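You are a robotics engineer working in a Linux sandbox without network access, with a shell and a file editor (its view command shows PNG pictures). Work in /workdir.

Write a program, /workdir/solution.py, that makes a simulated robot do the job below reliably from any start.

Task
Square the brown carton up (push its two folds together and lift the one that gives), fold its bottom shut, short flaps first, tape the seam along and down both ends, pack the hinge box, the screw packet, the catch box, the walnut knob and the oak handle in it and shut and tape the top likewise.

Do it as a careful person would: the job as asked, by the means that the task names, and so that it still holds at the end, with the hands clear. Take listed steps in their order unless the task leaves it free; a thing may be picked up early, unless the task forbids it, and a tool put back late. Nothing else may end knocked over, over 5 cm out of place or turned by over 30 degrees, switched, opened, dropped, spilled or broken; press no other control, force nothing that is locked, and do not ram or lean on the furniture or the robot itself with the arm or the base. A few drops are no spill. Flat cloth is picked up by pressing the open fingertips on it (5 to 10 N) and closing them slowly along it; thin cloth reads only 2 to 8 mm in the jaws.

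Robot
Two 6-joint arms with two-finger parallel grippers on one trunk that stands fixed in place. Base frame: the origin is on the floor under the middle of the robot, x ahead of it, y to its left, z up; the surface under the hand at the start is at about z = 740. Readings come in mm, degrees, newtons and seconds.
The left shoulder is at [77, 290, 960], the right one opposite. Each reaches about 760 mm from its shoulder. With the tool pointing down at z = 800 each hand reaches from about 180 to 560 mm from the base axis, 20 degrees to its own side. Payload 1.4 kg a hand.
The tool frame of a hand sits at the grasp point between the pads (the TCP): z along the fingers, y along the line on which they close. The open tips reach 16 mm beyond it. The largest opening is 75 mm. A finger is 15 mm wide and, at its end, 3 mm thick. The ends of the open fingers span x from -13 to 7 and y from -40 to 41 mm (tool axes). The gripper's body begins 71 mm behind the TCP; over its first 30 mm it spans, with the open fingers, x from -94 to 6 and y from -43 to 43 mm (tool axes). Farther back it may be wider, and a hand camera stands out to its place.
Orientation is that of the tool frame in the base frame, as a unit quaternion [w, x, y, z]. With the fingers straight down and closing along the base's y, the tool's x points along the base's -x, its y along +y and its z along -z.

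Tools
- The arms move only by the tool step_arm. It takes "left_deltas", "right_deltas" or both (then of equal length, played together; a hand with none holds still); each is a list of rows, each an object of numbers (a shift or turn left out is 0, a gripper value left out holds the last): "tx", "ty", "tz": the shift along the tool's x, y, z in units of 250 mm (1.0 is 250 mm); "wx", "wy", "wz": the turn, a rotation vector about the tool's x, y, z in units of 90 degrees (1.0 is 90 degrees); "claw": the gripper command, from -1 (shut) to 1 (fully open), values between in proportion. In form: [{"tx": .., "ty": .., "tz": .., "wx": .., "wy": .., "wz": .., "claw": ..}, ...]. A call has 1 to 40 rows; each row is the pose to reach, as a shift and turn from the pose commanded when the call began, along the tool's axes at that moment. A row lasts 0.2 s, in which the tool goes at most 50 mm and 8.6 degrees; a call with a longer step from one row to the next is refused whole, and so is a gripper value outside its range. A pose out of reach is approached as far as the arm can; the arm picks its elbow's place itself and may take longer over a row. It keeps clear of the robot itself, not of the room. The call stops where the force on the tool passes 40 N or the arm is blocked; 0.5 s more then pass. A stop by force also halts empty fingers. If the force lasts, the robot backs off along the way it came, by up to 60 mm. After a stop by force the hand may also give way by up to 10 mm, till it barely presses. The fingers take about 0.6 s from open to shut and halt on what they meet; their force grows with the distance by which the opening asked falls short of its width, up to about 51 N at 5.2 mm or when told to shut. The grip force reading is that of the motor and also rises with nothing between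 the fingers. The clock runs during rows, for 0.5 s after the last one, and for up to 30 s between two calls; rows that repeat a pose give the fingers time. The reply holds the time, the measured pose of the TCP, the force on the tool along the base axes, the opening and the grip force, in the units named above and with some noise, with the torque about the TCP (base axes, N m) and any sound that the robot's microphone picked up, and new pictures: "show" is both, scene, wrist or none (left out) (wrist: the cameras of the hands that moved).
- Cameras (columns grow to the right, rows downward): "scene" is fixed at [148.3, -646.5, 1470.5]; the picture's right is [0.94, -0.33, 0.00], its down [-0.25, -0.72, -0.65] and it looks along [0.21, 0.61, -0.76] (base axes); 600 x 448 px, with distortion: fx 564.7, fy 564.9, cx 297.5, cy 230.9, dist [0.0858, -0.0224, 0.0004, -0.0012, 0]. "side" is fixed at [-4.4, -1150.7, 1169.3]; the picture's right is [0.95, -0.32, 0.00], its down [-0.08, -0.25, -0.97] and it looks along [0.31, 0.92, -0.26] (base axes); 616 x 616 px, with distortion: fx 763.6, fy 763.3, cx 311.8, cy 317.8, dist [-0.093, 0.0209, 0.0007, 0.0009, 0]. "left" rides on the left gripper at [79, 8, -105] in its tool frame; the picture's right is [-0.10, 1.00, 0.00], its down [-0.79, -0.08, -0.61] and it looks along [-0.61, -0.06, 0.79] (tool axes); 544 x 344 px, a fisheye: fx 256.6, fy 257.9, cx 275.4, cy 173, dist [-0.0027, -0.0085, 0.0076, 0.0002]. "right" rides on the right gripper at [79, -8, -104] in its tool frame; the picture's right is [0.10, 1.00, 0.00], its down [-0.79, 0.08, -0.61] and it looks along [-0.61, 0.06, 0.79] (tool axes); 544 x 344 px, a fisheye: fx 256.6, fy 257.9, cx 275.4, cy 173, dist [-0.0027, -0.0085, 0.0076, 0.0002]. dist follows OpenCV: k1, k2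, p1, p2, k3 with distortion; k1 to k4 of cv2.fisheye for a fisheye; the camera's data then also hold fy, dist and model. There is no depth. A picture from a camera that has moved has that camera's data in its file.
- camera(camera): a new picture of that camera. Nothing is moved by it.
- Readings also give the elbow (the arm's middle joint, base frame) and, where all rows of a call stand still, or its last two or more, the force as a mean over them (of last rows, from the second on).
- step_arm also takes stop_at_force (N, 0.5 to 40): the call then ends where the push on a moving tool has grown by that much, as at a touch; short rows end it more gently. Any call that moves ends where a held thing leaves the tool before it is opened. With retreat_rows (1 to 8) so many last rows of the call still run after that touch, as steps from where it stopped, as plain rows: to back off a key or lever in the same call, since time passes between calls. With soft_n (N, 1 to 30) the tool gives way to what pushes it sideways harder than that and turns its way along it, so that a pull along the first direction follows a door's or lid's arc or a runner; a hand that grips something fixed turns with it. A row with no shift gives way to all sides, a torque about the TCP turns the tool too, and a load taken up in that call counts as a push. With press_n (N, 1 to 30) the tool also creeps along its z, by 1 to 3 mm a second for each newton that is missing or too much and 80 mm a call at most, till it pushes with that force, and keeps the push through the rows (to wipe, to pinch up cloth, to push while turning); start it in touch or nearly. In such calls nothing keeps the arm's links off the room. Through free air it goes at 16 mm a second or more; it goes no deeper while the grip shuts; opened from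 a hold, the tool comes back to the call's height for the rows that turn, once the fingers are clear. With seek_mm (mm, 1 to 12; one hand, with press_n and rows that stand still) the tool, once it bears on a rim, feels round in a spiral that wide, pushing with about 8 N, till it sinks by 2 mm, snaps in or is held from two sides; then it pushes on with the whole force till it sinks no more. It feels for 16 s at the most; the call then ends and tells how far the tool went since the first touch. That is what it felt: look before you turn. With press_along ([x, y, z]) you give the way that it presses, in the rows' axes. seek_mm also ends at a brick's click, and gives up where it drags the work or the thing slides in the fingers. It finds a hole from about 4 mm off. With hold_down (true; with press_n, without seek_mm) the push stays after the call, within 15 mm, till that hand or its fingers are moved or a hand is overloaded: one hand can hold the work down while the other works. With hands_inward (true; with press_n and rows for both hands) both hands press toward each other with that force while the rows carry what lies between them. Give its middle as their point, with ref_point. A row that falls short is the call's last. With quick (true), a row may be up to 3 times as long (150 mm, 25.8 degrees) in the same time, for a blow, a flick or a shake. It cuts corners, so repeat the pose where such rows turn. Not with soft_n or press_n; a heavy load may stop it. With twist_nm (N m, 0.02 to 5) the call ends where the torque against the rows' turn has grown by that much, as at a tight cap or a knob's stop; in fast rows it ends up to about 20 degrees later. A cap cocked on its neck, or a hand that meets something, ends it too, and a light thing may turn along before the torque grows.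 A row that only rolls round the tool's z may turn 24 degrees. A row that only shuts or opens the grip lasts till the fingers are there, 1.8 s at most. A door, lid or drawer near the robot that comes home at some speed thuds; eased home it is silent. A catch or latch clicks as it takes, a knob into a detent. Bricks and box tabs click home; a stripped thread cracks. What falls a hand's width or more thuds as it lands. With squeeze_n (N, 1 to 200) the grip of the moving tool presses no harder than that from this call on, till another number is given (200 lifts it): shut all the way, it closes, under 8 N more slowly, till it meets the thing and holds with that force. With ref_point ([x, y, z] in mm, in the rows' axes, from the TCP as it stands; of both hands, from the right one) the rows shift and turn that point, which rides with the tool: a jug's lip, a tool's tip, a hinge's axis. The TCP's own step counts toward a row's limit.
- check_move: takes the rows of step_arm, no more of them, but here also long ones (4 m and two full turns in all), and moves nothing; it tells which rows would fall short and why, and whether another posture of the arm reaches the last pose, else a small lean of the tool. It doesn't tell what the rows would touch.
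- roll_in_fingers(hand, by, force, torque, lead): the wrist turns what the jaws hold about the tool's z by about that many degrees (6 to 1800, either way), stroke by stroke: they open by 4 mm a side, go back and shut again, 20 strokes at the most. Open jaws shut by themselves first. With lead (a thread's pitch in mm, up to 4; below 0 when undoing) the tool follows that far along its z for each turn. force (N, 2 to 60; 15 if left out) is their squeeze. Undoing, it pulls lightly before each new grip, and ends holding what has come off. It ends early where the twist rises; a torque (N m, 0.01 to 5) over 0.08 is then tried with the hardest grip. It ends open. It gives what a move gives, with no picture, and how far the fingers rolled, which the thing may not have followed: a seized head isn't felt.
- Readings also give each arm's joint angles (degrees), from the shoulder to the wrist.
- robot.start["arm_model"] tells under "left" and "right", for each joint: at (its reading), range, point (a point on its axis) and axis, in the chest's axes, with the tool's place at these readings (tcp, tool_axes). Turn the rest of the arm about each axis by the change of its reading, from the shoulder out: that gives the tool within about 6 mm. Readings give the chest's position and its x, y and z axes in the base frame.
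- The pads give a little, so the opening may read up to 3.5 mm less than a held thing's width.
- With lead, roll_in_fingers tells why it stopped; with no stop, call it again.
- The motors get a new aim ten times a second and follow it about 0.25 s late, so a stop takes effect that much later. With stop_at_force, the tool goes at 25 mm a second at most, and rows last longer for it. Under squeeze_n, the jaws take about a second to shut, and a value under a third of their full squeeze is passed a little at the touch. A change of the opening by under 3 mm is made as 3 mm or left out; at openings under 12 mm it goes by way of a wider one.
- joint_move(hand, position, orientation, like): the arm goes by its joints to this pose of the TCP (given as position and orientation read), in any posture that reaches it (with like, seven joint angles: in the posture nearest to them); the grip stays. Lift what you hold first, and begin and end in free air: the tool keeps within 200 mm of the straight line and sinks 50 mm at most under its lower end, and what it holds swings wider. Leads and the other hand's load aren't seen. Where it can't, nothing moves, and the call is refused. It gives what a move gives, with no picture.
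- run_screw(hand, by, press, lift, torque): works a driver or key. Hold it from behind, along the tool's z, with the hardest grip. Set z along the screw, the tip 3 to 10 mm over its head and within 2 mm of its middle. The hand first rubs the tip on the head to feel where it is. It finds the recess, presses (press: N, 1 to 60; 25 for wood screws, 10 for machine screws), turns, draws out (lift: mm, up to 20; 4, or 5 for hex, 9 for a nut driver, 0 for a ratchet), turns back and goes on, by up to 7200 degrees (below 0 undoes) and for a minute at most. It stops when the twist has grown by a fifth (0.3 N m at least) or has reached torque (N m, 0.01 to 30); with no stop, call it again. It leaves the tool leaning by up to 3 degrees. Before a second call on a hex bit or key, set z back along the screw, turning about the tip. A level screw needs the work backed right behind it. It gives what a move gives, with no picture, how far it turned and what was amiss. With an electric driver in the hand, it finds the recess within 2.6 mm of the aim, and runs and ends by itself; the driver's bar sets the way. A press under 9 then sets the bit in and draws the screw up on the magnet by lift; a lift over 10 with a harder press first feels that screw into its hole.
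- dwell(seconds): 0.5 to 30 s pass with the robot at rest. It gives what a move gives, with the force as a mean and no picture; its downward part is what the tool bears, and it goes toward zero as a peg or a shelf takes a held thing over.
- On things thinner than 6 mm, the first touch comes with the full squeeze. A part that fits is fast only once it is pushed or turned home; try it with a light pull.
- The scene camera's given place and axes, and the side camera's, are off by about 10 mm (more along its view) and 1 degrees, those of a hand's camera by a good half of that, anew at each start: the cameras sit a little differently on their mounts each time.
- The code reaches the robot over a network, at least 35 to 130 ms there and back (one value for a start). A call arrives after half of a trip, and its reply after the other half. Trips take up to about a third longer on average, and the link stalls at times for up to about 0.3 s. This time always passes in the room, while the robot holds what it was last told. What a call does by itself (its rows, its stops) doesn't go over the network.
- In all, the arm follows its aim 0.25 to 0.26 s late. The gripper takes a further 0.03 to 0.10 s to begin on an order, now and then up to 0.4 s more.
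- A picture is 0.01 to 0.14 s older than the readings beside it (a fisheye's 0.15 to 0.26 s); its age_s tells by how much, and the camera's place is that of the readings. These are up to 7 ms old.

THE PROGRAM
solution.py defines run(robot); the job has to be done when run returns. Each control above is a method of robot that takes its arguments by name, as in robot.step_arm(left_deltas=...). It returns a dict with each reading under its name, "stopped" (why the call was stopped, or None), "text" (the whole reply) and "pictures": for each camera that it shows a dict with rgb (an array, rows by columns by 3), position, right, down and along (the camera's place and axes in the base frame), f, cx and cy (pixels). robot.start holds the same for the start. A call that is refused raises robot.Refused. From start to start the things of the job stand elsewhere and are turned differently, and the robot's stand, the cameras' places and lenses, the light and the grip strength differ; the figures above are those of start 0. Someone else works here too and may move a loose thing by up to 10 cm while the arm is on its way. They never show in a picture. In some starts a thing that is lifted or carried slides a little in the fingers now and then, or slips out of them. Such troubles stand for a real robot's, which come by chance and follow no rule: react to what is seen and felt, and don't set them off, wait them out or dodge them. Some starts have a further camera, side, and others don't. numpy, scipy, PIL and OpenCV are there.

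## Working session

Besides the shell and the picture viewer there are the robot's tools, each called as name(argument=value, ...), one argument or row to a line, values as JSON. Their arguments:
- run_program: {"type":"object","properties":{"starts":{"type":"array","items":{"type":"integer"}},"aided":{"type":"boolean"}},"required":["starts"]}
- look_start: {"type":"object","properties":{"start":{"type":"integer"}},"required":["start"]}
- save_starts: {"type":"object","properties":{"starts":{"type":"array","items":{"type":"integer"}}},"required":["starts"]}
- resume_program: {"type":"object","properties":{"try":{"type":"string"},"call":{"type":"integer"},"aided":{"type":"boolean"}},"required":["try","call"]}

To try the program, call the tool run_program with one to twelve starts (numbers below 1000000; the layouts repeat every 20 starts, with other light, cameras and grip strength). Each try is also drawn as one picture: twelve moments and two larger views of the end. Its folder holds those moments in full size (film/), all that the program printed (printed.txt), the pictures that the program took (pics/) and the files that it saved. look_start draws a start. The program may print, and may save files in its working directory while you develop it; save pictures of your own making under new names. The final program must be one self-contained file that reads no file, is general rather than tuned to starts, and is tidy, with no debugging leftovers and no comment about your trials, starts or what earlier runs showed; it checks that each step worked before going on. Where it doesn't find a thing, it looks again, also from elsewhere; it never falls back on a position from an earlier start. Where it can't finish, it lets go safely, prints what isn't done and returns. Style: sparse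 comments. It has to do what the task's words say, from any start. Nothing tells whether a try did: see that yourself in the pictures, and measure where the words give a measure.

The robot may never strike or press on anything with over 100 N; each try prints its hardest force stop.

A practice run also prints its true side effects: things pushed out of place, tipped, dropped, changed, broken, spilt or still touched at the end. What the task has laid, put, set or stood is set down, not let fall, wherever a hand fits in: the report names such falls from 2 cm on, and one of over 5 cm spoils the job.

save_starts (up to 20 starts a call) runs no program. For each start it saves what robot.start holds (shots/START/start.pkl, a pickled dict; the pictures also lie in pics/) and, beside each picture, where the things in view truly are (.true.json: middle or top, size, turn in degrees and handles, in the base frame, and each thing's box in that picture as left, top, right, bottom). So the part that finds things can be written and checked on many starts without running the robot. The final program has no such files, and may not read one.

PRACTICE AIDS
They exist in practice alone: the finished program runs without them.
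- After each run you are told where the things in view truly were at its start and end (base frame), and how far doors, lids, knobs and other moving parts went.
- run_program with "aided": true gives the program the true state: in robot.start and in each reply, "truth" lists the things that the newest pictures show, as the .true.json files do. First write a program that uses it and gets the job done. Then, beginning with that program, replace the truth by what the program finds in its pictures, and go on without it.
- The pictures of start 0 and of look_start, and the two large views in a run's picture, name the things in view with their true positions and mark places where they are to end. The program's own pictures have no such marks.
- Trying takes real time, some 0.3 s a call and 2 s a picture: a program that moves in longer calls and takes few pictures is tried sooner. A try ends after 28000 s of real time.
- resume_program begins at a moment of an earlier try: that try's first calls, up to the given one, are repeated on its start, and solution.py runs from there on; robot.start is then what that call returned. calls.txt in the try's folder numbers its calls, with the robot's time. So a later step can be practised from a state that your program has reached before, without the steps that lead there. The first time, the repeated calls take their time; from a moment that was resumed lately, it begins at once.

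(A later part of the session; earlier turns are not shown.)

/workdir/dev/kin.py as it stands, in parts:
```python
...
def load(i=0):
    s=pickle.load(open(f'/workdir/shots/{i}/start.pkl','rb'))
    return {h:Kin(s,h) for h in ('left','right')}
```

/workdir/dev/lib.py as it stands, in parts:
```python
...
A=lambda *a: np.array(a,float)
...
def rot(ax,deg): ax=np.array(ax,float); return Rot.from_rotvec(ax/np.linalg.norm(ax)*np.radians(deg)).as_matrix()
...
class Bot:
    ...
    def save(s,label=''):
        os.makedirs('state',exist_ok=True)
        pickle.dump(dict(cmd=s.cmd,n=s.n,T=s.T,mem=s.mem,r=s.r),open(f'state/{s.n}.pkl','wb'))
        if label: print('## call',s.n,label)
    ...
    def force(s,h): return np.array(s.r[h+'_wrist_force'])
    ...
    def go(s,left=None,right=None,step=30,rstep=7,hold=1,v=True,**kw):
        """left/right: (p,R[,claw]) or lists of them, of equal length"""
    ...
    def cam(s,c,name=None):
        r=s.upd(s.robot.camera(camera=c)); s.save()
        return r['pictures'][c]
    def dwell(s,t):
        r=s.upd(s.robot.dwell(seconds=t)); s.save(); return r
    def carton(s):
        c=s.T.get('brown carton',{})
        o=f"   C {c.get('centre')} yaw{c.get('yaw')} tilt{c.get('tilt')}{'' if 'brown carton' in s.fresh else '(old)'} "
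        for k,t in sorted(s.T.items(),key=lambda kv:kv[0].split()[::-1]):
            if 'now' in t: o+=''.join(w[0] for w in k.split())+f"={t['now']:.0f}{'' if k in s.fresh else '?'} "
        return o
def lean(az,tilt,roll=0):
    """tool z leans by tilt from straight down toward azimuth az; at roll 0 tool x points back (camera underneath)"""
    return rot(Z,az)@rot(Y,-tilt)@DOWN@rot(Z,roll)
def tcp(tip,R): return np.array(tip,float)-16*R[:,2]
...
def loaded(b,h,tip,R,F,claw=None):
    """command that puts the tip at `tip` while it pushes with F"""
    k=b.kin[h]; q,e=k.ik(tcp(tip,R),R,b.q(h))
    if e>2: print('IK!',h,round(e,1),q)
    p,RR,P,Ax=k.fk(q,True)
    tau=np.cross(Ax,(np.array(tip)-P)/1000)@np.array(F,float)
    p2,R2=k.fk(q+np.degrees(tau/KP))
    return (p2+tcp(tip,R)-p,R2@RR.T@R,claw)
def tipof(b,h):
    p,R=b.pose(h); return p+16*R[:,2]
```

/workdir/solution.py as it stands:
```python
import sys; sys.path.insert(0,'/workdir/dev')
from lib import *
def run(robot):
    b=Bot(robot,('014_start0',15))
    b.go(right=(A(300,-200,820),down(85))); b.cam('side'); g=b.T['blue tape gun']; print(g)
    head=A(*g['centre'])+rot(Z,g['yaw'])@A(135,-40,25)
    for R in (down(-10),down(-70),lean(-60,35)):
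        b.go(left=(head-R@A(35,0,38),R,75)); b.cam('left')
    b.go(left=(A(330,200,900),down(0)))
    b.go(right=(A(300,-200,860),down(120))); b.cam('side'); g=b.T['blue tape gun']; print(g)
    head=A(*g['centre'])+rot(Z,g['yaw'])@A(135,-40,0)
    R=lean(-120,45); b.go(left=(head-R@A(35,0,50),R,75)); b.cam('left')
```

View /workdir/v/m.png

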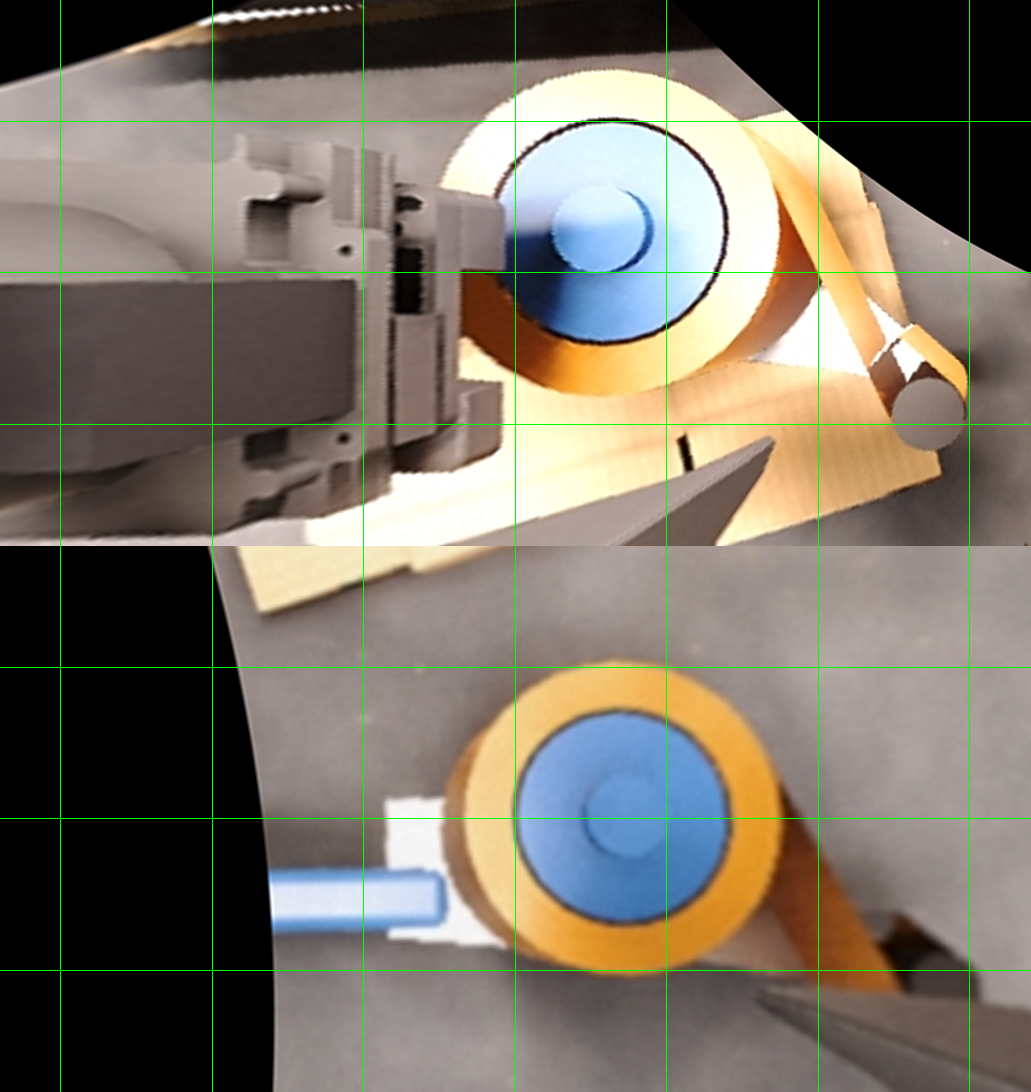

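```bash
cd /workdir; ls runs/013_start1; cat runs/013_start1/printed.txt | cut -c1-260 | tail -30; tail -5 runs/013_start1/calls.txt | cut -c1-200; ls runs/013_start1/state runs/012_start1/state
```

```text
calls.txt
film
film.png
pics
printed.txt
solution.py
state
(15, 10) [2.8 7.7 3.2] [ 0.6 -6.9  0.5]    C [424.0, -114.0, 745.0] yaw-95.0 tilt2 bbf=0 fbf=0? lbf=0 rbf=-0 ftf=0 ltf=0 rtf=-0 bw=171 lw=9 rw=9 
(30, 5) [-0.3  5.9  4.3] [ 0.5 -7.4  0.2]    C [424.0, -113.0, 753.0] yaw-94.0 tilt7 bbf=0 fbf=0? lbf=0 rbf=-0 ftf=0 ltf=0 rtf=-0 bw=171 lw=9 rw=9 
(60, 4) [1.7 4.1 4.8] [ 1.7 -4.1  0.9]    C [430.0, -112.0, 743.0] yaw-96.0 tilt0 bbf=0 fbf=0 lbf=0 rbf=-0 ftf=0? ltf=0 rtf=-0 bw=124 lw=56 rw=56 
(90, 4) [3.4 3.8 6. ] [ 1.  -2.3  2.1]    C [429.0, -113.0, 743.0] yaw-97.0 tilt1 bbf=0 fbf=0 lbf=0 rbf=-0 ftf=0? ltf=0 rtf=-0 bw=88 lw=92 rw=92 
  back    C [429.0, -113.0, 742.0] yaw-96.0 tilt0 bbf=0? fbf=0 lbf=0 rbf=-0 ftf=0 ltf=0 rtf=-0 bw=141 lw=39 rw=39 
100 [2.2 3.3 4.4] [ 2.1 -2.3  1.5]    C [427.0, -115.0, 743.0] yaw-97.0 tilt1 bbf=0 fbf=0 lbf=0 rbf=-0 ftf=0? ltf=0 rtf=-0 bw=77 lw=103 rw=103 
  back    C [428.0, -114.0, 742.0] yaw-97.0 tilt0 bbf=0? fbf=0 lbf=0 rbf=-0 ftf=0 ltf=0 rtf=-0 bw=131 lw=49 rw=49 
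110 [1.5 3.2 2.6] [-1.3 -4.6  1.7]    C [420.0, -128.0, 746.0] yaw-99.0 tilt3 bbf=0 fbf=0? lbf=0 rbf=-0 btf=0 ftf=0? ltf=2 rtf=-0 bw=62 lw=118 rw=118 
  back    C [424.0, -115.0, 742.0] yaw-98.0 tilt0 bbf=0? fbf=0 lbf=0 rbf=-0 btf=0? ftf=0 ltf=1 rtf=-0 bw=123 lw=57 rw=57 
120 [ 3.5 12.5  5.4] [ -2.7 -19.7   1.8]    C [425.0, -109.0, 753.0] yaw-98.0 tilt6 bbf=0? fbf=0 lbf=0 rbf=-0 btf=0? ftf=0 ltf=3 rtf=-0 bw=79 lw=101 rw=101 
  back    C [427.0, -114.0, 742.0] yaw-96.0 tilt0 bbf=0? fbf=0 lbf=0 rbf=-0 btf=0? ftf=0 ltf=1 rtf=-0 bw=119 lw=61 rw=61 
33 62.7 s step_arm
34 62.9 s camera
35 68.1 s step_arm
36 68.2 s camera
37 72.1 s step_arm
runs/012_start1/state:
1.pkl
10.pkl
11.pkl
12.pkl
13.pkl
14.pkl
15.pkl
16.pkl
17.pkl
18.pkl
19.pkl
2.pkl
20.pkl
21.pkl
22.pkl
23.pkl
24.pkl
25.pkl
26.pkl
27.pkl
28.pkl
29.pkl
3.pkl
30.pkl
31.pkl
32.pkl
33.pkl
34.pkl
35.pkl
36.pkl
37.pkl
38.pkl
39.pkl
4.pkl
40.pkl
41.pkl
42.pkl
43.pkl
44.pkl
45.pkl
46.pkl
47.pkl
48.pkl
49.pkl
5.pkl
50.pkl
51.pkl
6.pkl
7.pkl
8.pkl
9.pkl

runs/013_start1/state:
12.pkl
13.pkl
14.pkl
15.pkl
16.pkl
17.pkl
18.pkl
19.pkl
20.pkl
21.pkl
22.pkl
23.pkl
24.pkl
25.pkl
26.pkl
27.pkl
28.pkl
29.pkl
30.pkl
31.pkl
32.pkl
33.pkl
34.pkl
35.pkl
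36.pkl
37.pkl
```

```bash
cd /workdir; cat runs/013_start1/solution.py; cat runs/012_start1/solution.py; cat runs/011_start1/solution.py | head -50; python dev/mont.py 013 scene,side 4 0.8; python - <<'E'
import pickle
s=pickle.load(open('/workdir/runs/013_start1/state/37.pkl','rb'))
for k,t in s['T'].items(): print({a:b for a,b in t.items() if a not in('box','moves')})
print(s['mem'])
E
```

```text
import sys; sys.path.insert(0,'/workdir/dev')
from lib import *
def run(robot):
    b=Bot(robot,('012_start1',11))
    def fr():
        c=b.T['brown carton']; C=A(*c['centre'][:2],740); yaw=c['yaw']
        u=rot(Z,yaw)@X; v=np.cross(Z,u)
        return yaw,u,lambda a,bb,z: C+a*u+bb*v+z*Z
    yaw,u,P=fr()
    RL=lean(yaw,42,-90); RR=lean(yaw+180,42,90)
    zl=6.6; zr=8
    def at(th,F):
        t=np.radians(th); d=A(189+130*np.cos(t),130*np.sin(t)); d/=np.linalg.norm(d); f=F*(d[0]*u+d[1]*Z)
        return loaded(b,'left',P(-95,0,zl),RL,f*A(1,1,0)-3*Z),loaded(b,'right',P(92+130*np.cos(t),0,zr+130*np.sin(t)),RR,-f)
    for seq in ([(7,22),(10,15),(15,10)],[(22,7),(30,5)],[(40,4),(50,4),(60,4)],[(70,4),(80,4),(90,4)]):
        w=[at(*s) for s in seq]
        b.go(left=[x[0] for x in w],right=[x[1] for x in w],step=6,rstep=2,v=0)
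        b.cam('side'); print(seq[-1],b.force('left'),b.force('right'),b.carton())
    for th in (90,100,110,120):
        if th>90:
            w=at(th,4); b.go(left=w[0],right=w[1],step=6,v=0); b.cam('side'); print(th,b.force('left'),b.force('right'),b.carton())
        b.go(right=[at(a,0)[1] for a in (80,65,50,35)],step=10,v=0); b.cam('side'); print('  back',b.carton())
        b.go(right=[at(a,0)[1] for a in (50,65,80,90)],step=10,v=0)
import sys; sys.path.insert(0,'/workdir/dev')
from lib import *
def run(robot):
    b=Bot(robot)
    def fr():
        c=b.T['brown carton']; C=A(*c['centre'][:2],740); yaw=c['yaw']
        u=rot(Z,yaw)@X; v=np.cross(Z,u)
        return yaw,u,lambda a,bb,z: C+a*u+bb*v+z*Z
    yaw,u,P=fr()
    RL=lean(yaw,42,-90); RR=lean(yaw+180,42,90)
    b.go(left=(tcp(P(-112,0,60),RL),RL,0),right=(tcp(P(240,0,60),RR),RR,0),v=0)
    b.go(left=(tcp(P(-112,0,-10),RL),RL,0),step=5,stop_at_force=6)
    b.go(right=(tcp(P(240,0,-10),RR),RR,0),step=5,stop_at_force=6)
    zl=tipof(b,'left')[2]-740; zr=tipof(b,'right')[2]-740
    print(zl,zr)
    for h in (2,4,6,8):
      yaw,u,P=fr()
      for F,dz,du in [(0,1,8),(0,0,0),(6,0,0),(12,1,0),(20,4,0),(28,8,0),(35,10,0),(10,5,0)]:
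        b.go(left=loaded(b,'left',P(-95-du,0,zl),RL,F*u-(F*0.25)*Z),right=loaded(b,'right',P(222+du,0,zr+dz+h),RR,-F*u),step=5,rstep=2,v=0)
        if F in (12,28,35):
            b.cam('side'); print(h,F,b.force('left'),b.force('right'),tipof(b,'left'),tipof(b,'right'),b.carton()[:45],b.T['right wall']['now'])
        if b.T['right wall']['now']>10: return
      b.cam('side')
import sys; sys.path.insert(0,'/workdir/dev')
from lib import *
def run(robot):
    b=Bot(robot,('010_start1',3))
    c=b.T['brown carton']; C=A(*c['centre'][:2],740); yaw=c['yaw']
    u=rot(Z,yaw)@X; v=np.cross(Z,u)
    P=lambda a,bb,z: C+a*u+bb*v+z*Z
    RL=lean(yaw,30,-90); RR=lean(yaw+180,25,90)
    zl=tipof(b,'left')[2]-740; zr=tipof(b,'right')[2]-740
    for F,dz,ln in [(0,2,25),(5,0,25),(12,1,25),(20,6,25)]+[(24,10,l) for l in (20,15,10,5,0,-5,-10)]:
        RR=lean(yaw+180,ln,90)
        b.go(left=loaded(b,'left',P(-95,0,zl),RL,F*u-(F*0.4)*Z),right=loaded(b,'right',P(222,0,zr+dz),RR,-F*u),step=4,rstep=1,v=0)
        b.cam('side'); print(F,ln,b.force('left'),b.force('right'),tipof(b,'left'),tipof(b,'right'),b.carton()[:45],b.T['right wall']['now'])
        if F==20 or ln in(10,0): b.cam('right');b.cam('left')
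        if b.T['right wall']['now']>10: break
/workdir/runs/013_start1 12 (825, 1100, 3)
{'name': 'brown carton', 'centre': [426.0, -115.0, 746.0], 'size': [190.0, 96.0, 4.0], 'yaw': -97.0, 'tilt': 2, 'foot_top_z': [742.0, 750.0]}
{'name': 'hinge box', 'centre': [612.0, 183.0, 761.0], 'size': [80.0, 42.0, 26.0], 'yaw': -51.0, 'tilt': 0, 'foot_top_z': [748.0, 774.0]}
{'name': 'brown carton inside', 'top': [384.0, -108.0, 813.0], 'size': [178.0, 118.0], 'yaw': -97.0}
{'name': 'screw packet', 'centre': [549.0, 113.0, 763.0], 'size': [56.0, 40.0, 30.0], 'yaw': -40.0, 'tilt': 0, 'foot_top_z': [748.0, 778.0]}
{'name': 'catch box', 'centre': [477.0, 187.0, 759.0], 'size': [60.0, 32.0, 22.0], 'yaw': -47.0, 'tilt': 0, 'foot_top_z': [748.0, 770.0]}
{'name': 'walnut knob', 'centre': [535.0, 262.0, 765.0], 'size': [38.0, 38.0, 34.0], 'yaw': -135.0, 'tilt': 0, 'foot_top_z': [748.0, 782.0]}
{'name': 'oak handle', 'centre': [441.0, 288.0, 760.0], 'size': [90.0, 18.0, 25.0], 'yaw': -129.0, 'tilt': 0, 'foot_top_z': [748.0, 773.0]}
{'name': 'brown carton front bottom flap', 'centre': [345.0, -105.0, 746.0], 'handles': [[324.0, -72.0, 745.0]], 'axis': [0.12, 0.99, -0.03], 'pivot': [378.0, -109.0, 746.0], 'now': 0.3, 'shut_open': [90.0, 0.0]}
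{'name': 'brown carton left bottom flap', 'centre': [360.0, -8.0, 810.0], 'handles': [[335.0, -5.0, 831.0]], 'axis': [0.0, 0.02, 1.0], 'pivot': [393.0, -12.0, 810.0], 'now': 0.0, 'shut_open': [90.0, 0.0]}
{'name': 'brown carton back bottom flap', 'centre': [345.0, -103.0, 880.0], 'handles': [[317.0, -130.0, 880.0]], 'axis': [-0.12, -0.99, 0.03], 'pivot': [378.0, -107.0, 880.0], 'now': 0.0, 'shut_open': [90.0, 0.0]}
{'name': 'brown carton left wall', 'centre': [437.0, -17.0, 810.0], 'axis': [-0.99, 0.12, 0.0], 'pivot': [437.0, -18.0, 875.0], 'now': 89.5, 'shut_open': [90.0, 0.0]}
{'name': 'brown carton back wall', 'centre': [426.0, -112.0, 880.0], 'axis': [-0.99, 0.12, 0.0], 'pivot': [415.0, -207.0, 880.0], 'now': 90.5, 'shut_open': [90.0, 0.0]}
{'name': 'brown carton right bottom flap', 'centre': [337.0, -201.0, 815.0], 'handles': [[313.0, -198.0, 795.0]], 'axis': [0.0, -0.02, -1.0], 'pivot': [370.0, -205.0, 815.0], 'now': -0.0, 'shut_open': [90.0, 0.0]}
{'name': 'brown carton right wall', 'centre': [414.0, -210.0, 816.0], 'axis': [-0.99, 0.12, 0.0], 'pivot': [415.0, -209.0, 750.0], 'now': 89.5, 'shut_open': [90.0, 0.0]}
{'name': 'brown carton left top flap', 'centre': [514.0, -27.0, 810.0], 'handles': [[538.0, -31.0, 810.0]], 'axis': [0.0, -0.02, -1.0], 'pivot': [481.0, -22.0, 810.0], 'now': 1.4, 'shut_open': [90.0, 0.0]}
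{'name': 'brown carton front top flap', 'centre': [508.0, -122.0, 742.0], 'handles': [[533.0, -125.0, 742.0]], 'axis': [-0.1, -0.99, 0.0], 'pivot': [475.0, -119.0, 742.0], 'now': 0.0, 'shut_open': [90.0, 0.0]}
{'name': 'brown carton right top flap', 'centre': [491.0, -219.0, 815.0], 'handles': [[516.0, -222.0, 815.0]], 'axis': [0.0, 0.02, 1.0], 'pivot': [458.0, -215.0, 815.0], 'now': -0.0, 'shut_open': [90.0, 0.0]}
{'name': 'brown carton back top flap', 'centre': [509.0, -86.0, 867.0], 'handles': [[533.0, -90.0, 868.0]], 'axis': [0.16, 0.99, 0.04], 'pivot': [476.0, -80.0, 867.0], 'now': 0.0, 'shut_open': [90.0, 0.0]}
{}
```

View /workdir/runs/013_start1/film.png

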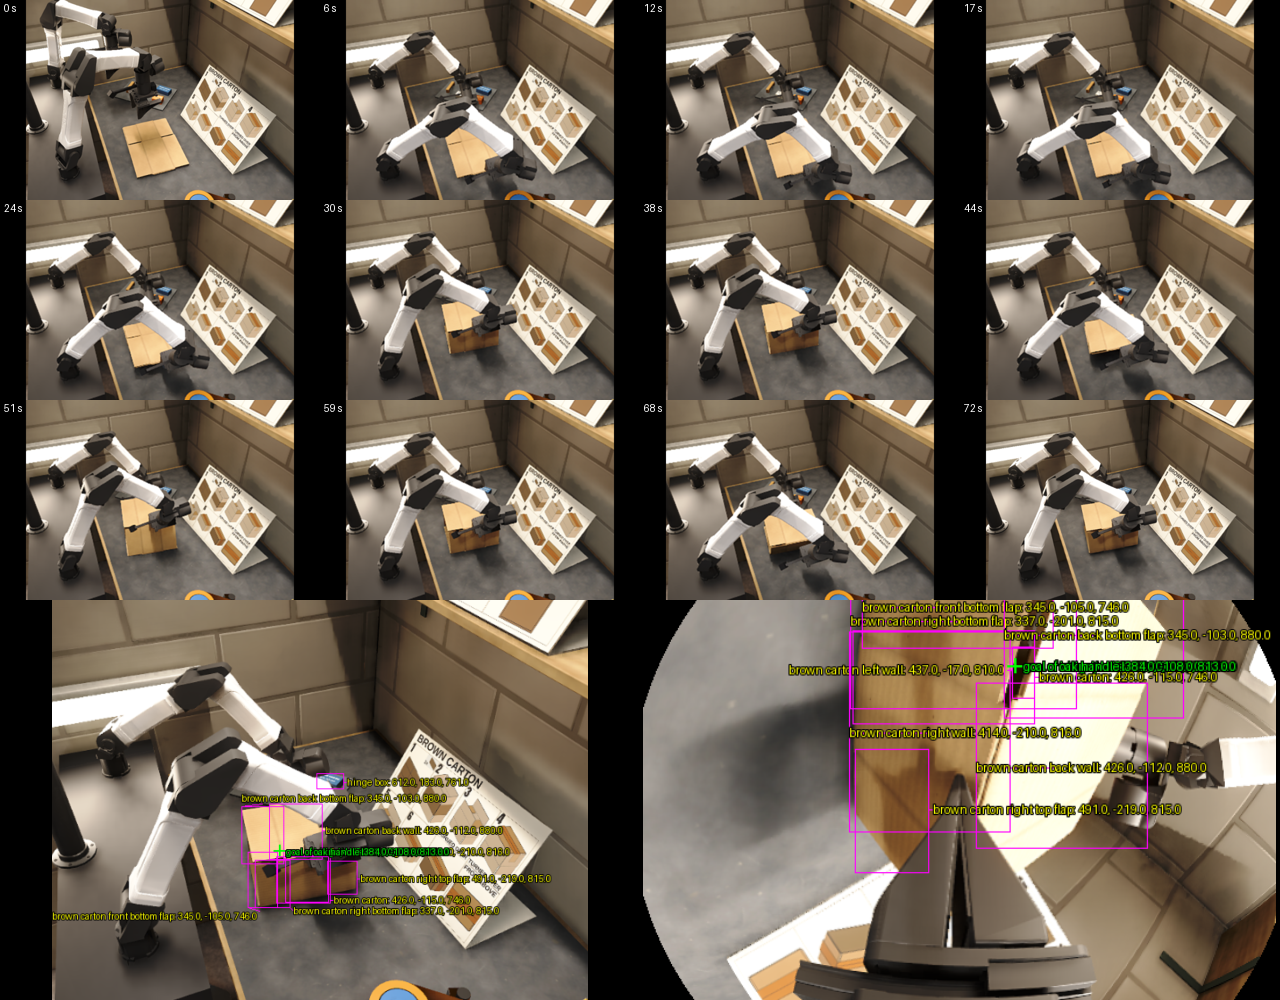

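```bash
cd /workdir; cat > solution.py <<'E'
import sys; sys.path.insert(0,'/workdir/dev')
from lib import *
def run(robot):
    b=Bot(robot)
    def fr():
        c=b.T['brown carton']; C=A(*c['centre'][:2],740); yaw=c['yaw']
        u=rot(Z,yaw)@X; v=np.cross(Z,u)
        return yaw,u,lambda a,bb,z: C+a*u+bb*v+z*Z
    yaw,u,P=fr()
    W=30
    RL=lean(yaw,42,-90)
    def RR(l): return lean(yaw+180,l,90)
    def up(R): return R[:,1]*np.sign(R[2,1])
    def rt(low,l,F): R=RR(l); return loaded(b,'right',low+up(R)*W/2,R,F,W)
    b.go(left=(tcp(P(-112,0,60),RL),RL,0),right=rt(P(240,0,60),50,0*u),v=0)
    b.go(left=(tcp(P(-112,0,-10),RL),RL,0),step=5,stop_at_force=6)
    b.go(right=rt(P(240,0,-15),50,0*u),step=5,stop_at_force=6)
    zl=tipof(b,'left')[2]-740; zr=(tipof(b,'right')-up(RR(50))*W/2)[2]-740
    print(zl,zr); b.save('touched')
    for F,dz,du in [(0,1,12),(0,0,0),(4,0,0),(8,0,0),(12,1,0),(16,3,0),(20,5,0),(25,8,0)]:
        b.go(left=loaded(b,'left',P(-95-du,0,zl),RL,F*u-(F*0.25)*Z),right=rt(P(220+du,0,zr+dz),50,-F*u),step=5,rstep=2,v=0)
        if F>3:
            b.cam('side'); print(F,b.force('left'),b.force('right'),tipof(b,'left'),tipof(b,'right'),b.carton()[:45],b.T['right wall']['now'])
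        if b.T['right wall']['now']>6: break
    def at(th,F,Fz=0):
        t=np.radians(th); d=A(189+130*np.cos(t),130*np.sin(t)); d/=np.linalg.norm(d); f=F*(d[0]*u+d[1]*Z)+Fz*Z
        s=np.interp(th,[0,50,90,140],[124,120,110,107]); l=np.interp(th,[0,60,90,140],[50,50,42,30])
        return loaded(b,'left',P(-95,0,zl),RL,f*A(1,1,0)-3*Z),rt(P(94.5+s*np.cos(t)+3*np.sin(t),0,zr+s*np.sin(t)),l,-f)
    for seq in ([(7,20),(10,16),(15,14)],[(22,12),(30,10)],[(40,8),(50,7),(60,6)],[(70,6),(80,6),(90,6)],[(100,5,5)]):
        w=[at(*s) for s in seq]
        b.go(left=[x[0] for x in w],right=[x[1] for x in w],step=6,rstep=2,v=0)
        b.cam('side'); print(seq[-1],b.force('left'),b.force('right'),b.carton())
    b.save('at100')
    b.go(left=[(tcp(P(-130,0,30),RL),RL),(tcp(P(-230,-30,150),RL),RL)],v=0)
    b.cam('side'); print('left away',b.force('right'),b.carton())
    for th in (125,135,145):
        b.go(right=[at(a,2,4)[1] for a in np.arange(105,th+1,10)],step=6,v=0); b.cam('side'); print(th,b.force('right'),b.carton())
        b.go(right=[at(a,1,2)[1] for a in np.arange(th-10,100,-10)],step=8,v=0)
        if th==125: b.dwell(1)
        b.cam('side'); print(' back to 105',b.force('right'),b.carton())
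    b.go(right=[at(a,0,0)[1] for a in (95,85,75)]+[(tcp(P(190,0,170),RR(42)),RR(42))],step=8,v=0)
    b.cam('side'); print('free',b.carton()); b.save('free')
E
```

```text
(no output)
```

run_program(
  starts=[1],
  aided=true,
)

```text
start 1: the program ran to its end; ended at 63 s after 44 calls; force stops 1, the hardest at 51 N; side effects: none; picture: runs/016_start1/film.png
truly, at the start (base frame, mm): brown carton middle [423.0, -116.0, 742.0], turned -93.0 degrees; hinge box middle [612.0, 183.0, 761.0], turned -51.0 degrees; brown carton inside top [381.0, -114.0, 808.0], turned -93.0 degrees; screw packet middle [549.0, 113.0, 763.0], turned -40.0 degrees; catch box middle [477.0, 187.0, 759.0], turned -47.0 degrees; walnut knob middle [535.0, 262.0, 765.0], turned -135.0 degrees; oak handle middle [441.0, 288.0, 760.0], turned -129.0 degrees; brown carton front bottom flap middle [342.0, -112.0, 742.0], turned to 0.0 degrees (shut 90.0, open 0.0); brown carton left bottom flap middle [347.0, -82.0, 748.0], turned to 0.0 degrees (shut 90.0, open 0.0); brown carton back bottom flap middle [335.0, -241.0, 750.0], turned to 0.0 degrees (shut 90.0, open 0.0); brown carton left wall middle [424.0, -86.0, 748.0], turned to 2.0 degrees (shut 90.0, open 0.0); brown carton back wall middle [417.0, -245.0, 750.0], turned to 178.0 degrees (shut 90.0, open 0.0); brown carton right bottom flap middle [338.0, -272.0, 744.0], turned to -0.0 degrees (shut 90.0, open 0.0); brown carton right wall middle [415.0, -276.0, 744.0], turned to 2.0 degrees (shut 90.0, open 0.0); brown carton left top flap middle [502.0, -89.0, 748.0], turned to 0.0 degrees (shut 90.0, open 0.0); brown carton front top flap middle [504.0, -120.0, 742.0], turned to 0.0 degrees (shut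 90.0, open 0.0)
truly, at the end (base frame, mm): brown carton middle [433.0, -29.0, 742.0], turned -92.0 degrees; hinge box middle [622.0, 225.0, 761.0], turned -55.0 degrees; brown carton inside top [390.0, -28.0, 808.0], turned -92.0 degrees; screw packet middle [559.0, 169.0, 763.0], turned -37.0 degrees; catch box middle [489.0, 238.0, 759.0], turned -50.0 degrees; walnut knob middle [551.0, 309.0, 765.0], turned -138.0 degrees; oak handle middle [459.0, 341.0, 760.0], turned -133.0 degrees; brown carton left wall middle [433.0, 1.0, 748.0], turned to 2.0 degrees (shut 90.0, open 0.0); brown carton left bottom flap middle [356.0, 3.0, 748.0], turned to -0.9 degrees (shut 90.0, open 0.0); brown carton right wall middle [428.0, -190.0, 744.0], turned to 2.0 degrees (shut 90.0, open 0.0); brown carton front bottom flap middle [351.0, -27.0, 742.0], turned to 0.9 degrees (shut 90.0, open 0.0); brown carton left top flap middle [511.0, -2.0, 748.0], turned to 0.1 degrees (shut 90.0, open 0.0); brown carton right bottom flap middle [350.0, -187.0, 744.0], turned to -0.0 degrees (shut 90.0, open 0.0); brown carton back wall middle [429.0, -159.0, 750.0], turned to 178.0 degrees (shut 90.0, open 0.0); brown carton right top flap middle [505.0, -192.0, 744.0], turned to 0.6 degrees (shut 90.0, open 0.0); fittings board middle [528.0, 262.0, 744.0], turned -138.0 degrees
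truly, parts that move: brown carton front bottom flap turns from 90 (shut) to 0 (open) degrees: 0 at the start, 0 to 3.1 on the way, 0.9 at the end; brown carton left bottom flap turns from 90 (shut) to 0 (open) degrees: 0 at the start, -2.5 to 0 on the way, -0.9 at the end; brown carton back bottom flap turns from 90 (shut) to 0 (open) degrees: 0 at the start, 0 to 0 on the way, 0 at the end; brown carton left wall turns from 90 (shut) to 0 (open) degrees: 2 at the start, 2 to 2 on the way, 2 at the end; brown carton back wall turns from 90 (shut) to 0 (open) degrees: 178 at the start, 178 to 178 on the way, 178 at the end; brown carton right bottom flap turns from 90 (shut) to 0 (open) degrees: -0 at the start, -0 to -0 on the way, -0 at the end; brown carton right wall turns from 90 (shut) to 0 (open) degrees: 2 at the start, 2 to 2 on the way, 2 at the end; brown carton left top flap turns from 90 (shut) to 0 (open) degrees: 0 at the start, 0 to 0.1 on the way, 0.1 at the end
2.   0.   0.6]    C [425.0, -91.0, 795.0] yaw-94.0 tilt33 bbf=0 fbf=1 lbf=-1? rbf=-0 btf=-1 ftf=0 ltf=0? rtf=1 bw=178 lw=2 rw=2 
30 go r p[ 421.3 -132.5  867.4] e[ 0.3 18.3 15.1] er[7.8 0.3 0.7] F[-1.8 -2.   5.9] o31.6 g13.6 q[ 8 34 95 42 51 14] stops so far: 1, the hardest at 51 N
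125 [-1.8 -2.   5.9]    C [436.0, 9.0, 791.0] yaw-92.0 tilt29 bbf=0 fbf=3 lbf=-2 rbf=-0 btf=-1 ftf=0? ltf=0? rtf=1 bw=178 lw=2 rw=2 
32 go r p[ 420.3 -176.4  876. ] e[0.8 8.6 2.7] er[ 2.7  0.6 -0.3] F[-1.7  0.6  0.4] o29.9 g4.7 q[ 2 33 95 48 50  7] stops so far: 1, the hardest at 51 N ; stopped in row 7 (right hand): the held thing left the tool; the commanded pose is now the measured one
 back to 105 [-0.4  0.1 -0.1]    C [436.0, -36.0, 793.0] yaw-93.0 tilt31 bbf=0 fbf=2 lbf=-1 rbf=-0 btf=-1 ftf=0? ltf=0? rtf=1 bw=178 lw=2 rw=2 
35 go r p[ 422.2 -115.6  863.7] e[ 0.6 19.8 23.8] er[9.9 0.5 0.6] F[-3.  -6.1 12.8] o32.3 g21.6 q[11 35 95 40 51 17] stops so far: 1, the hardest at 51 N
135 [-3.  -6.1 12.8]    C [437.0, 27.0, 790.0] yaw-93.0 tilt29 bbf=0 fbf=3 lbf=-2 rbf=-0 btf=-1 ftf=0? ltf=0? rtf=1 bw=178 lw=2 rw=2 
37 go r p[ 418.  -177.5  879.3] e[-1.5  7.5  6. ] er[ 2.6  1.  -0.5] F[-1.9  0.3  0.3] o29.9 g0.4 q[ 2 33 95 49 50  7] stops so far: 1, the hardest at 51 N ; stopped in row 10 (right hand): the held thing left the tool; the commanded pose is now the measured one
 back to 105 [-1.9  0.3  0.3]    C [433.0, -28.0, 790.0] yaw-93.0 tilt30 bbf=0 fbf=1 lbf=-1 rbf=-0 btf=-1 ftf=0? ltf=0? rtf=1 bw=178 lw=2 rw=2 
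39 go r p[424.8 -99.  852. ] e[ 2.7 23.6 26.5] er[11.5 -0.1  0.7] F[-2.  -5.5 11.7] o33.0 g28.4 q[13 37 95 36 52 19] stops so far: 1, the hardest at 51 N
145 [-2.  -5.5 11.7]    C [438.0, 63.0, 783.0] yaw-91.0 tilt24 bbf=0 fbf=3 lbf=-2 rbf=-0 btf=-1 ftf=0? ltf=0? rtf=1 bw=178 lw=2 rw=2 
41 go r p[ 419.8 -181.2  875.3] e[0.3 3.8 2. ] er[ 1.  -0.  -0.3] F[-0.7 -0.3  0.4] o29.9 g1.2 q[ 2 33 95 48 52  6] stops so far: 1, the hardest at 51 N ; stopped in row 12 (right hand): the held thing left the tool; the commanded pose is now the measured one
 back to 105 [-0.7 -0.3  0.4]    C [434.0, -17.0, 787.0] yaw-92.0 tilt27 bbf=0 fbf=1 lbf=-1 rbf=-0 btf=-1 ftf=0? ltf=0? rtf=1 bw=178 lw=2 rw=2 
43 go r p[ 413.3 -315.8  922.7] e[0.8 0.6 0.8] er[ 0.3 -0.1 -0.3] F[-2.   0.5  0.5] o29.9 g0.2 q[-18  38  78  78  50 -20] stops so far: 1, the hardest at 51 N
free    C [433.0, -29.0, 742.0] yaw-92.0 tilt0 bbf=0? fbf=1 lbf=-1 rbf=-0 btf=-1? ftf=0? ltf=0 rtf=1 bw=178 lw=2 rw=2 
## call 44 free
```

```bash
cd /workdir; head -28 runs/016_start1/printed.txt | cut -c1-250; python dev/mont.py 016 side 4 0.8 1 22
```

```text
2 go l p[427.9   5.  758.4] e[-1.5 -1.5 16.5] er[-0.6  0.4 -0.4] F[1.4 0.1 0.7] o0.0 g35.6 q[24 56 86 20 51 27] stopped in row 13 (left hand): the force on the tool changed by as much as was asked; the commanded pose now lies on the row's line, as fa
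3 go r p[ 411.5 -357.8  771.9] e[ 1.2  0.5 25.1] er[ 0.2  0.5 -0.4] F[ 1.3 -0.9 -1.5] o30.3 g0.0 q[-26  62  76  68  45 -33] stopped in row 13 (right hand): the force on the tool changed by as much as was asked; the commanded pose now lies on the row'
6.62642838559907 10.166352047393616
## call 3 touched
4 [ 0.9  0.1 -0.7] [-0.3 -0.9 -0.9] [428.7 -23.6 748.6] [ 410.7 -324.   764.2]    C [423.0, -117.0, 743.0] yaw-93.0 tilt1 bb 2.0
8 [-0.6  1.5 -0.8] [ 1.5 -1.8 -1.1] [428.2 -27.  750.7] [ 409.1 -318.2  767.7]    C [422.0, -120.0, 747.0] yaw-94.0 tilt2 bb 2.0
12 [-1.4  6.1  0.4] [-0.3 -6.3 -0.4] [427.9 -27.7 749.8] [ 408.1 -316.   768.7]    C [421.0, -119.0, 747.0] yaw-94.0 tilt3 bb 2.0
16 [0.3 9.8 0.4] [-1.8 -9.   0.7] [428.6 -28.6 749.5] [ 409.  -314.8  772.5]    C [422.0, -120.0, 747.0] yaw-94.0 tilt3 bb 2.0
20 [ 0.1  1.5 -0.3] [-1.6  1.3  0.4] [431.6 -43.2 757.7] [ 406.8 -294.4  793.4]    C [423.0, -138.0, 759.0] yaw-97.0 tilt10 b 2.0
25 [-1.7  0.9  0.6] [-0.4  0.7 -1.4] [431.1 -58.7 772.9] [ 408.4 -285.5  805.9]    C [423.0, -131.0, 761.0] yaw-98.0 tilt12 b 2.0
(15, 14) [ 1.9 -0.6 -1.5] [-0.2 -0.7 -1.6]    C [425.0, -131.0, 763.0] yaw-97.0 tilt13 bbf=0 fbf=0? lbf=0 rbf=-0 btf=-0 ftf=0? ltf=0 rtf=0 bw=178 lw=2 rw=2 
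(30, 10) [-1.8 -0.4  0.8] [ 1.3 -0.5 -2.1]    C [426.0, -129.0, 770.0] yaw-96.0 tilt17 bbf=0 fbf=0? lbf=0 rbf=-0 btf=-0 ftf=0? ltf=0 rtf=0 bw=178 lw=2 rw=2 
(60, 6) [ 0.  -0.2  1.3] [ 1.2 -2.2 -0.8]    C [427.0, -117.0, 784.0] yaw-95.0 tilt26 bbf=0 fbf=0? lbf=0 rbf=-0 btf=-0 ftf=0? ltf=0 rtf=0 bw=178 lw=2 rw=2 
(90, 6) [3.2 6.7 5. ] [ -0.5 -27.2  20.1]    C [430.0, -99.0, 794.0] yaw-95.0 tilt34 bbf=0 fbf=0? lbf=0 rbf=-0 btf=-1 ftf=0? ltf=0 rtf=1 bw=178 lw=2 rw=2 
26 go l p[429.7  -4.8 758.6] e[1.3 8.8 1.6] er[1.1 0.8 1. ] F[1.  4.  1.4] o0.0 g35.0 q[25 56 85 20 52 30] | r p[ 405.4 -222.8  887. ] e[-14.  -27.3  18.1] er[ 1.1  2.7 -1.3] F[-3.6 -3.3  1.8] o28.9 g0.5 q[-4 32 94 57 51 -1] stops so far: 1, the hard
(100, 5, 5) [1.  4.  1.4] [-3.6 -3.3  1.8]    C [425.0, -93.0, 796.0] yaw-94.0 tilt33 bbf=0 fbf=0? lbf=-1 rbf=-0 btf=-1 ftf=0? ltf=0 rtf=1 bw=178 lw=2 rw=2 
## call 27 at100
28 go l p[404.4 125.2 898.9] e[-1.2 -0.7 -3. ] er[-0.5 -0.1 -0. ] F[-0.7  0.3 -1. ] o0.0 g35.2 q[ 9 31 94 49 48  8] stops so far: 1, the hardest at 51 N
left away [-2.   0.   0.6]    C [425.0, -91.0, 795.0] yaw-94.0 tilt33 bbf=0 fbf=1 lbf=-1? rbf=-0 btf=-1 ftf=0 ltf=0? rtf=1 bw=178 lw=2 rw=2 
30 go r p[ 421.3 -132.5  867.4] e[ 0.3 18.3 15.1] er[7.8 0.3 0.7] F[-1.8 -2.   5.9] o31.6 g13.6 q[ 8 34 95 42 51 14] stops so far: 1, the hardest at 51 N
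125 [-1.8 -2.   5.9]    C [436.0, 9.0, 791.0] yaw-92.0 tilt29 bbf=0 fbf=3 lbf=-2 rbf=-0 btf=-1 ftf=0? ltf=0? rtf=1 bw=178 lw=2 rw=2 
32 go r p[ 420.3 -176.4  876. ] e[0.8 8.6 2.7] er[ 2.7  0.6 -0.3] F[-1.7  0.6  0.4] o29.9 g4.7 q[ 2 33 95 48 50  7] stops so far: 1, the hardest at 51 N ; stopped in row 7 (right hand): the held thing left the tool; the commanded pose is now the meas
 back to 105 [-0.4  0.1 -0.1]    C [436.0, -36.0, 793.0] yaw-93.0 tilt31 bbf=0 fbf=2 lbf=-1 rbf=-0 btf=-1 ftf=0? ltf=0? rtf=1 bw=178 lw=2 rw=2 
35 go r p[ 422.2 -115.6  863.7] e[ 0.6 19.8 23.8] er[9.9 0.5 0.6] F[-3.  -6.1 12.8] o32.3 g21.6 q[11 35 95 40 51 17] stops so far: 1, the hardest at 51 N
135 [-3.  -6.1 12.8]    C [437.0, 27.0, 790.0] yaw-93.0 tilt29 bbf=0 fbf=3 lbf=-2 rbf=-0 btf=-1 ftf=0? ltf=0? rtf=1 bw=178 lw=2 rw=2 
37 go r p[ 418.  -177.5  879.3] e[-1.5  7.5  6. ] er[ 2.6  1.  -0.5] F[-1.9  0.3  0.3] o29.9 g0.4 q[ 2 33 95 49 50  7] stops so far: 1, the hardest at 51 N ; stopped in row 10 (right hand): the held thing left the tool; the commanded pose is now the 
 back to 105 [-1.9  0.3  0.3]    C [433.0, -28.0, 790.0] yaw-93.0 tilt30 bbf=0 fbf=1 lbf=-1 rbf=-0 btf=-1 ftf=0? ltf=0? rtf=1 bw=178 lw=2 rw=2 
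39 go r p[424.8 -99.  852. ] e[ 2.7 23.6 26.5] er[11.5 -0.1  0.7] F[-2.  -5.5 11.7] o33.0 g28.4 q[13 37 95 36 52 19] stops so far: 1, the hardest at 51 N
/workdir/runs/016_start1 6 (550, 1100, 3)
```

```bash
cd /workdir; head -12 runs/012_start1/printed.txt | cut -c1-220; cat > solution.py <<'E'
import sys; sys.path.insert(0,'/workdir/dev')
from lib import *
def run(robot):
    b=Bot(robot)
    def fr():
        c=b.T['brown carton']; C=A(*c['centre'][:2],740); yaw=c['yaw']
        u=rot(Z,yaw)@X; v=np.cross(Z,u)
        return yaw,u,lambda a,bb,z: C+a*u+bb*v+z*Z
    yaw,u,P=fr()
    RL=lean(yaw,42,-90)
    def RR(l): return lean(yaw+180,l,90)
    def rt(low,l,F): return loaded(b,'right',low,RR(l),F,0)
    b.go(left=(tcp(P(-112,0,60),RL),RL,0),right=rt(P(240,0,60),42,0*u),v=0)
    b.go(left=(tcp(P(-112,0,-10),RL),RL,0),step=5,stop_at_force=6,v=0)
    b.go(right=rt(P(240,0,-15),42,0*u),step=5,stop_at_force=6,v=0)
    zl=tipof(b,'left')[2]-740; zr=tipof(b,'right')[2]-740
    print(zl,zr); b.save('touched')
    for h in (3,5,1,7):
      for F,dz,du in [(0,1,10),(0,0,0),(6,0,0),(12,1,0),(18,3,0),(24,6,0),(30,8,0),(10,4,0)]:
        b.go(left=loaded(b,'left',P(-95-du,0,zl),RL,F*u-(2+F*0.25)*Z*(F>0)),right=rt(P(222+du,0,zr+dz+h),42,-F*u),step=5,rstep=2,v=0)
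        if F>11:
            b.cam('side'); print(h,F,b.force('left'),b.force('right'),tipof(b,'left'),tipof(b,'right'),b.carton()[:45],b.T['right wall']['now'])
        if b.T['right wall']['now']>5: break
      if b.T['right wall']['now']>5: break
    else: return
    def at(th,F,Fz=0):
        t=np.radians(th); d=A(189+130*np.cos(t),130*np.sin(t)); d/=np.linalg.norm(d); f=F*(d[0]*u+d[1]*Z)+Fz*Z
        l=np.interp(th,[0,90,140],[42,42,25])
        return loaded(b,'left',P(-95,0,zl),RL,f*A(1,1,0)-4*Z),rt(P(92+130*np.cos(t),0,zr+130*np.sin(t)),l,-f)
    for seq in ([(7,22),(10,20),(15,17)],[(22,14),(30,12)],[(40,10),(50,8),(60,7)],[(70,6),(80,6),(90,6)],[(100,5,5)]):
        w=[at(*s) for s in seq]
        b.go(left=[x[0] for x in w],right=[x[1] for x in w],step=6,rstep=2,v=0)
        b.cam('side'); print(seq[-1],b.force('left'),b.force('right'),b.carton())
    b.save('at100')
    b.go(left=[(tcp(P(-130,0,30),RL),RL),(tcp(P(-230,-30,150),RL),RL)],v=0)
    b.cam('side'); print('left away',b.force('right'),b.carton())
    b.go(right=[at(a,2,4)[1] for a in (110,120,130,140)],step=6,v=0); b.cam('side'); print(140,b.force('right'),b.carton())
    b.go(right=[at(a,1,2)[1] for a in (130,120,110,100)],step=8,v=0)
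    b.go(right=[at(a,0,0)[1] for a in (90,80)]+[(tcp(P(190,0,170),RR(42)),RR(42))],step=8,v=0)
    b.cam('side'); print('free',b.carton()); b.save('free')
E
```

```text
2 go l p[427.8   5.3 758.2] e[-1.6 -1.2 16.3] er[-0.6  0.5 -0.1] F[-2.   0.5  0.2] o0.0 g35.6 q[24 56 86 20 50 27] stopped in row 13 (left hand): the force on the tool changed by as much as was asked; the commanded pose 
3 go r p[ 411.6 -366.3  759.9] e[ 1.7  0.1 18. ] er[ 0.2  0.5 -0.2] F[ 1.6 -1.  -1.6] o0.0 g35.4 q[-25  59  80  60  52 -28] stopped in row 13 (right hand): the force on the tool changed by as much as was asked; the comma
6.646020865394917 8.044584572623421
2 12 [-1.8 11.3  2.1] [-1.8 -9.3  0.7] [428.9 -24.3 748.5] [ 408.1 -332.6  752.6]    C [423.0, -115.0, 742.0] yaw-93.0 tilt0 bb 2.0
2 28 [ 0.  24.4  4.8] [ -1.6 -25.1   1.6] [427.8 -27.4 749.7] [ 403.5 -327.7  760.5]    C [422.0, -115.0, 742.0] yaw-94.0 tilt0 bb 4.7
2 35 [-0.9 31.1  6.1] [ -3.1 -31.    2.8] [426.9 -28.7 750. ] [ 401.7 -324.8  763.3]    C [422.0, -115.0, 742.0] yaw-94.0 tilt0 bb 5.9
4 12 [1.5 9.9 2.5] [  0.1 -10.5   0.8] [431.3 -23.9 748.7] [ 405.2 -331.8  753.2]    C [423.0, -115.0, 742.0] yaw-94.0 tilt0 bb 2.0
4 28 [-0.2 25.4  5.9] [ -1.  -26.4   1. ] [429.5 -26.8 749.5] [ 401.4 -326.4  762.1]    C [422.0, -114.0, 742.0] yaw-95.0 tilt0 bb 5.3
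4 35 [ 3.1 28.6  7.2] [  0.1 -32.5   2.3] [429.2 -28.2 750.1] [ 399.5 -323.3  766.6]    C [422.0, -114.0, 742.0] yaw-95.0 tilt0 bb 7.3
6 12 [-1.1 10.7  0.6] [  1.1 -10.6  -0.9] [431.6 -22.9 748.7] [ 400.9 -330.4  754.6]    C [423.0, -114.0, 742.0] yaw-96.0 tilt0 bb 2.2
6 28 [ 4.1 22.8  6.3] [ -2.  -23.1   1.1] [429.5 -25.9 749.8] [ 397.7 -324.9  764.8]    C [421.0, -113.0, 742.0] yaw-96.0 tilt0 bb 6.1
6 35 [ 2.9 30.6  8.4] [ -3.3 -30.8   3.1] [429.1 -27.2 749.3] [ 396.4 -322.5  767.7]    C [421.0, -113.0, 742.0] yaw-97.0 tilt0 bb 7.4
```

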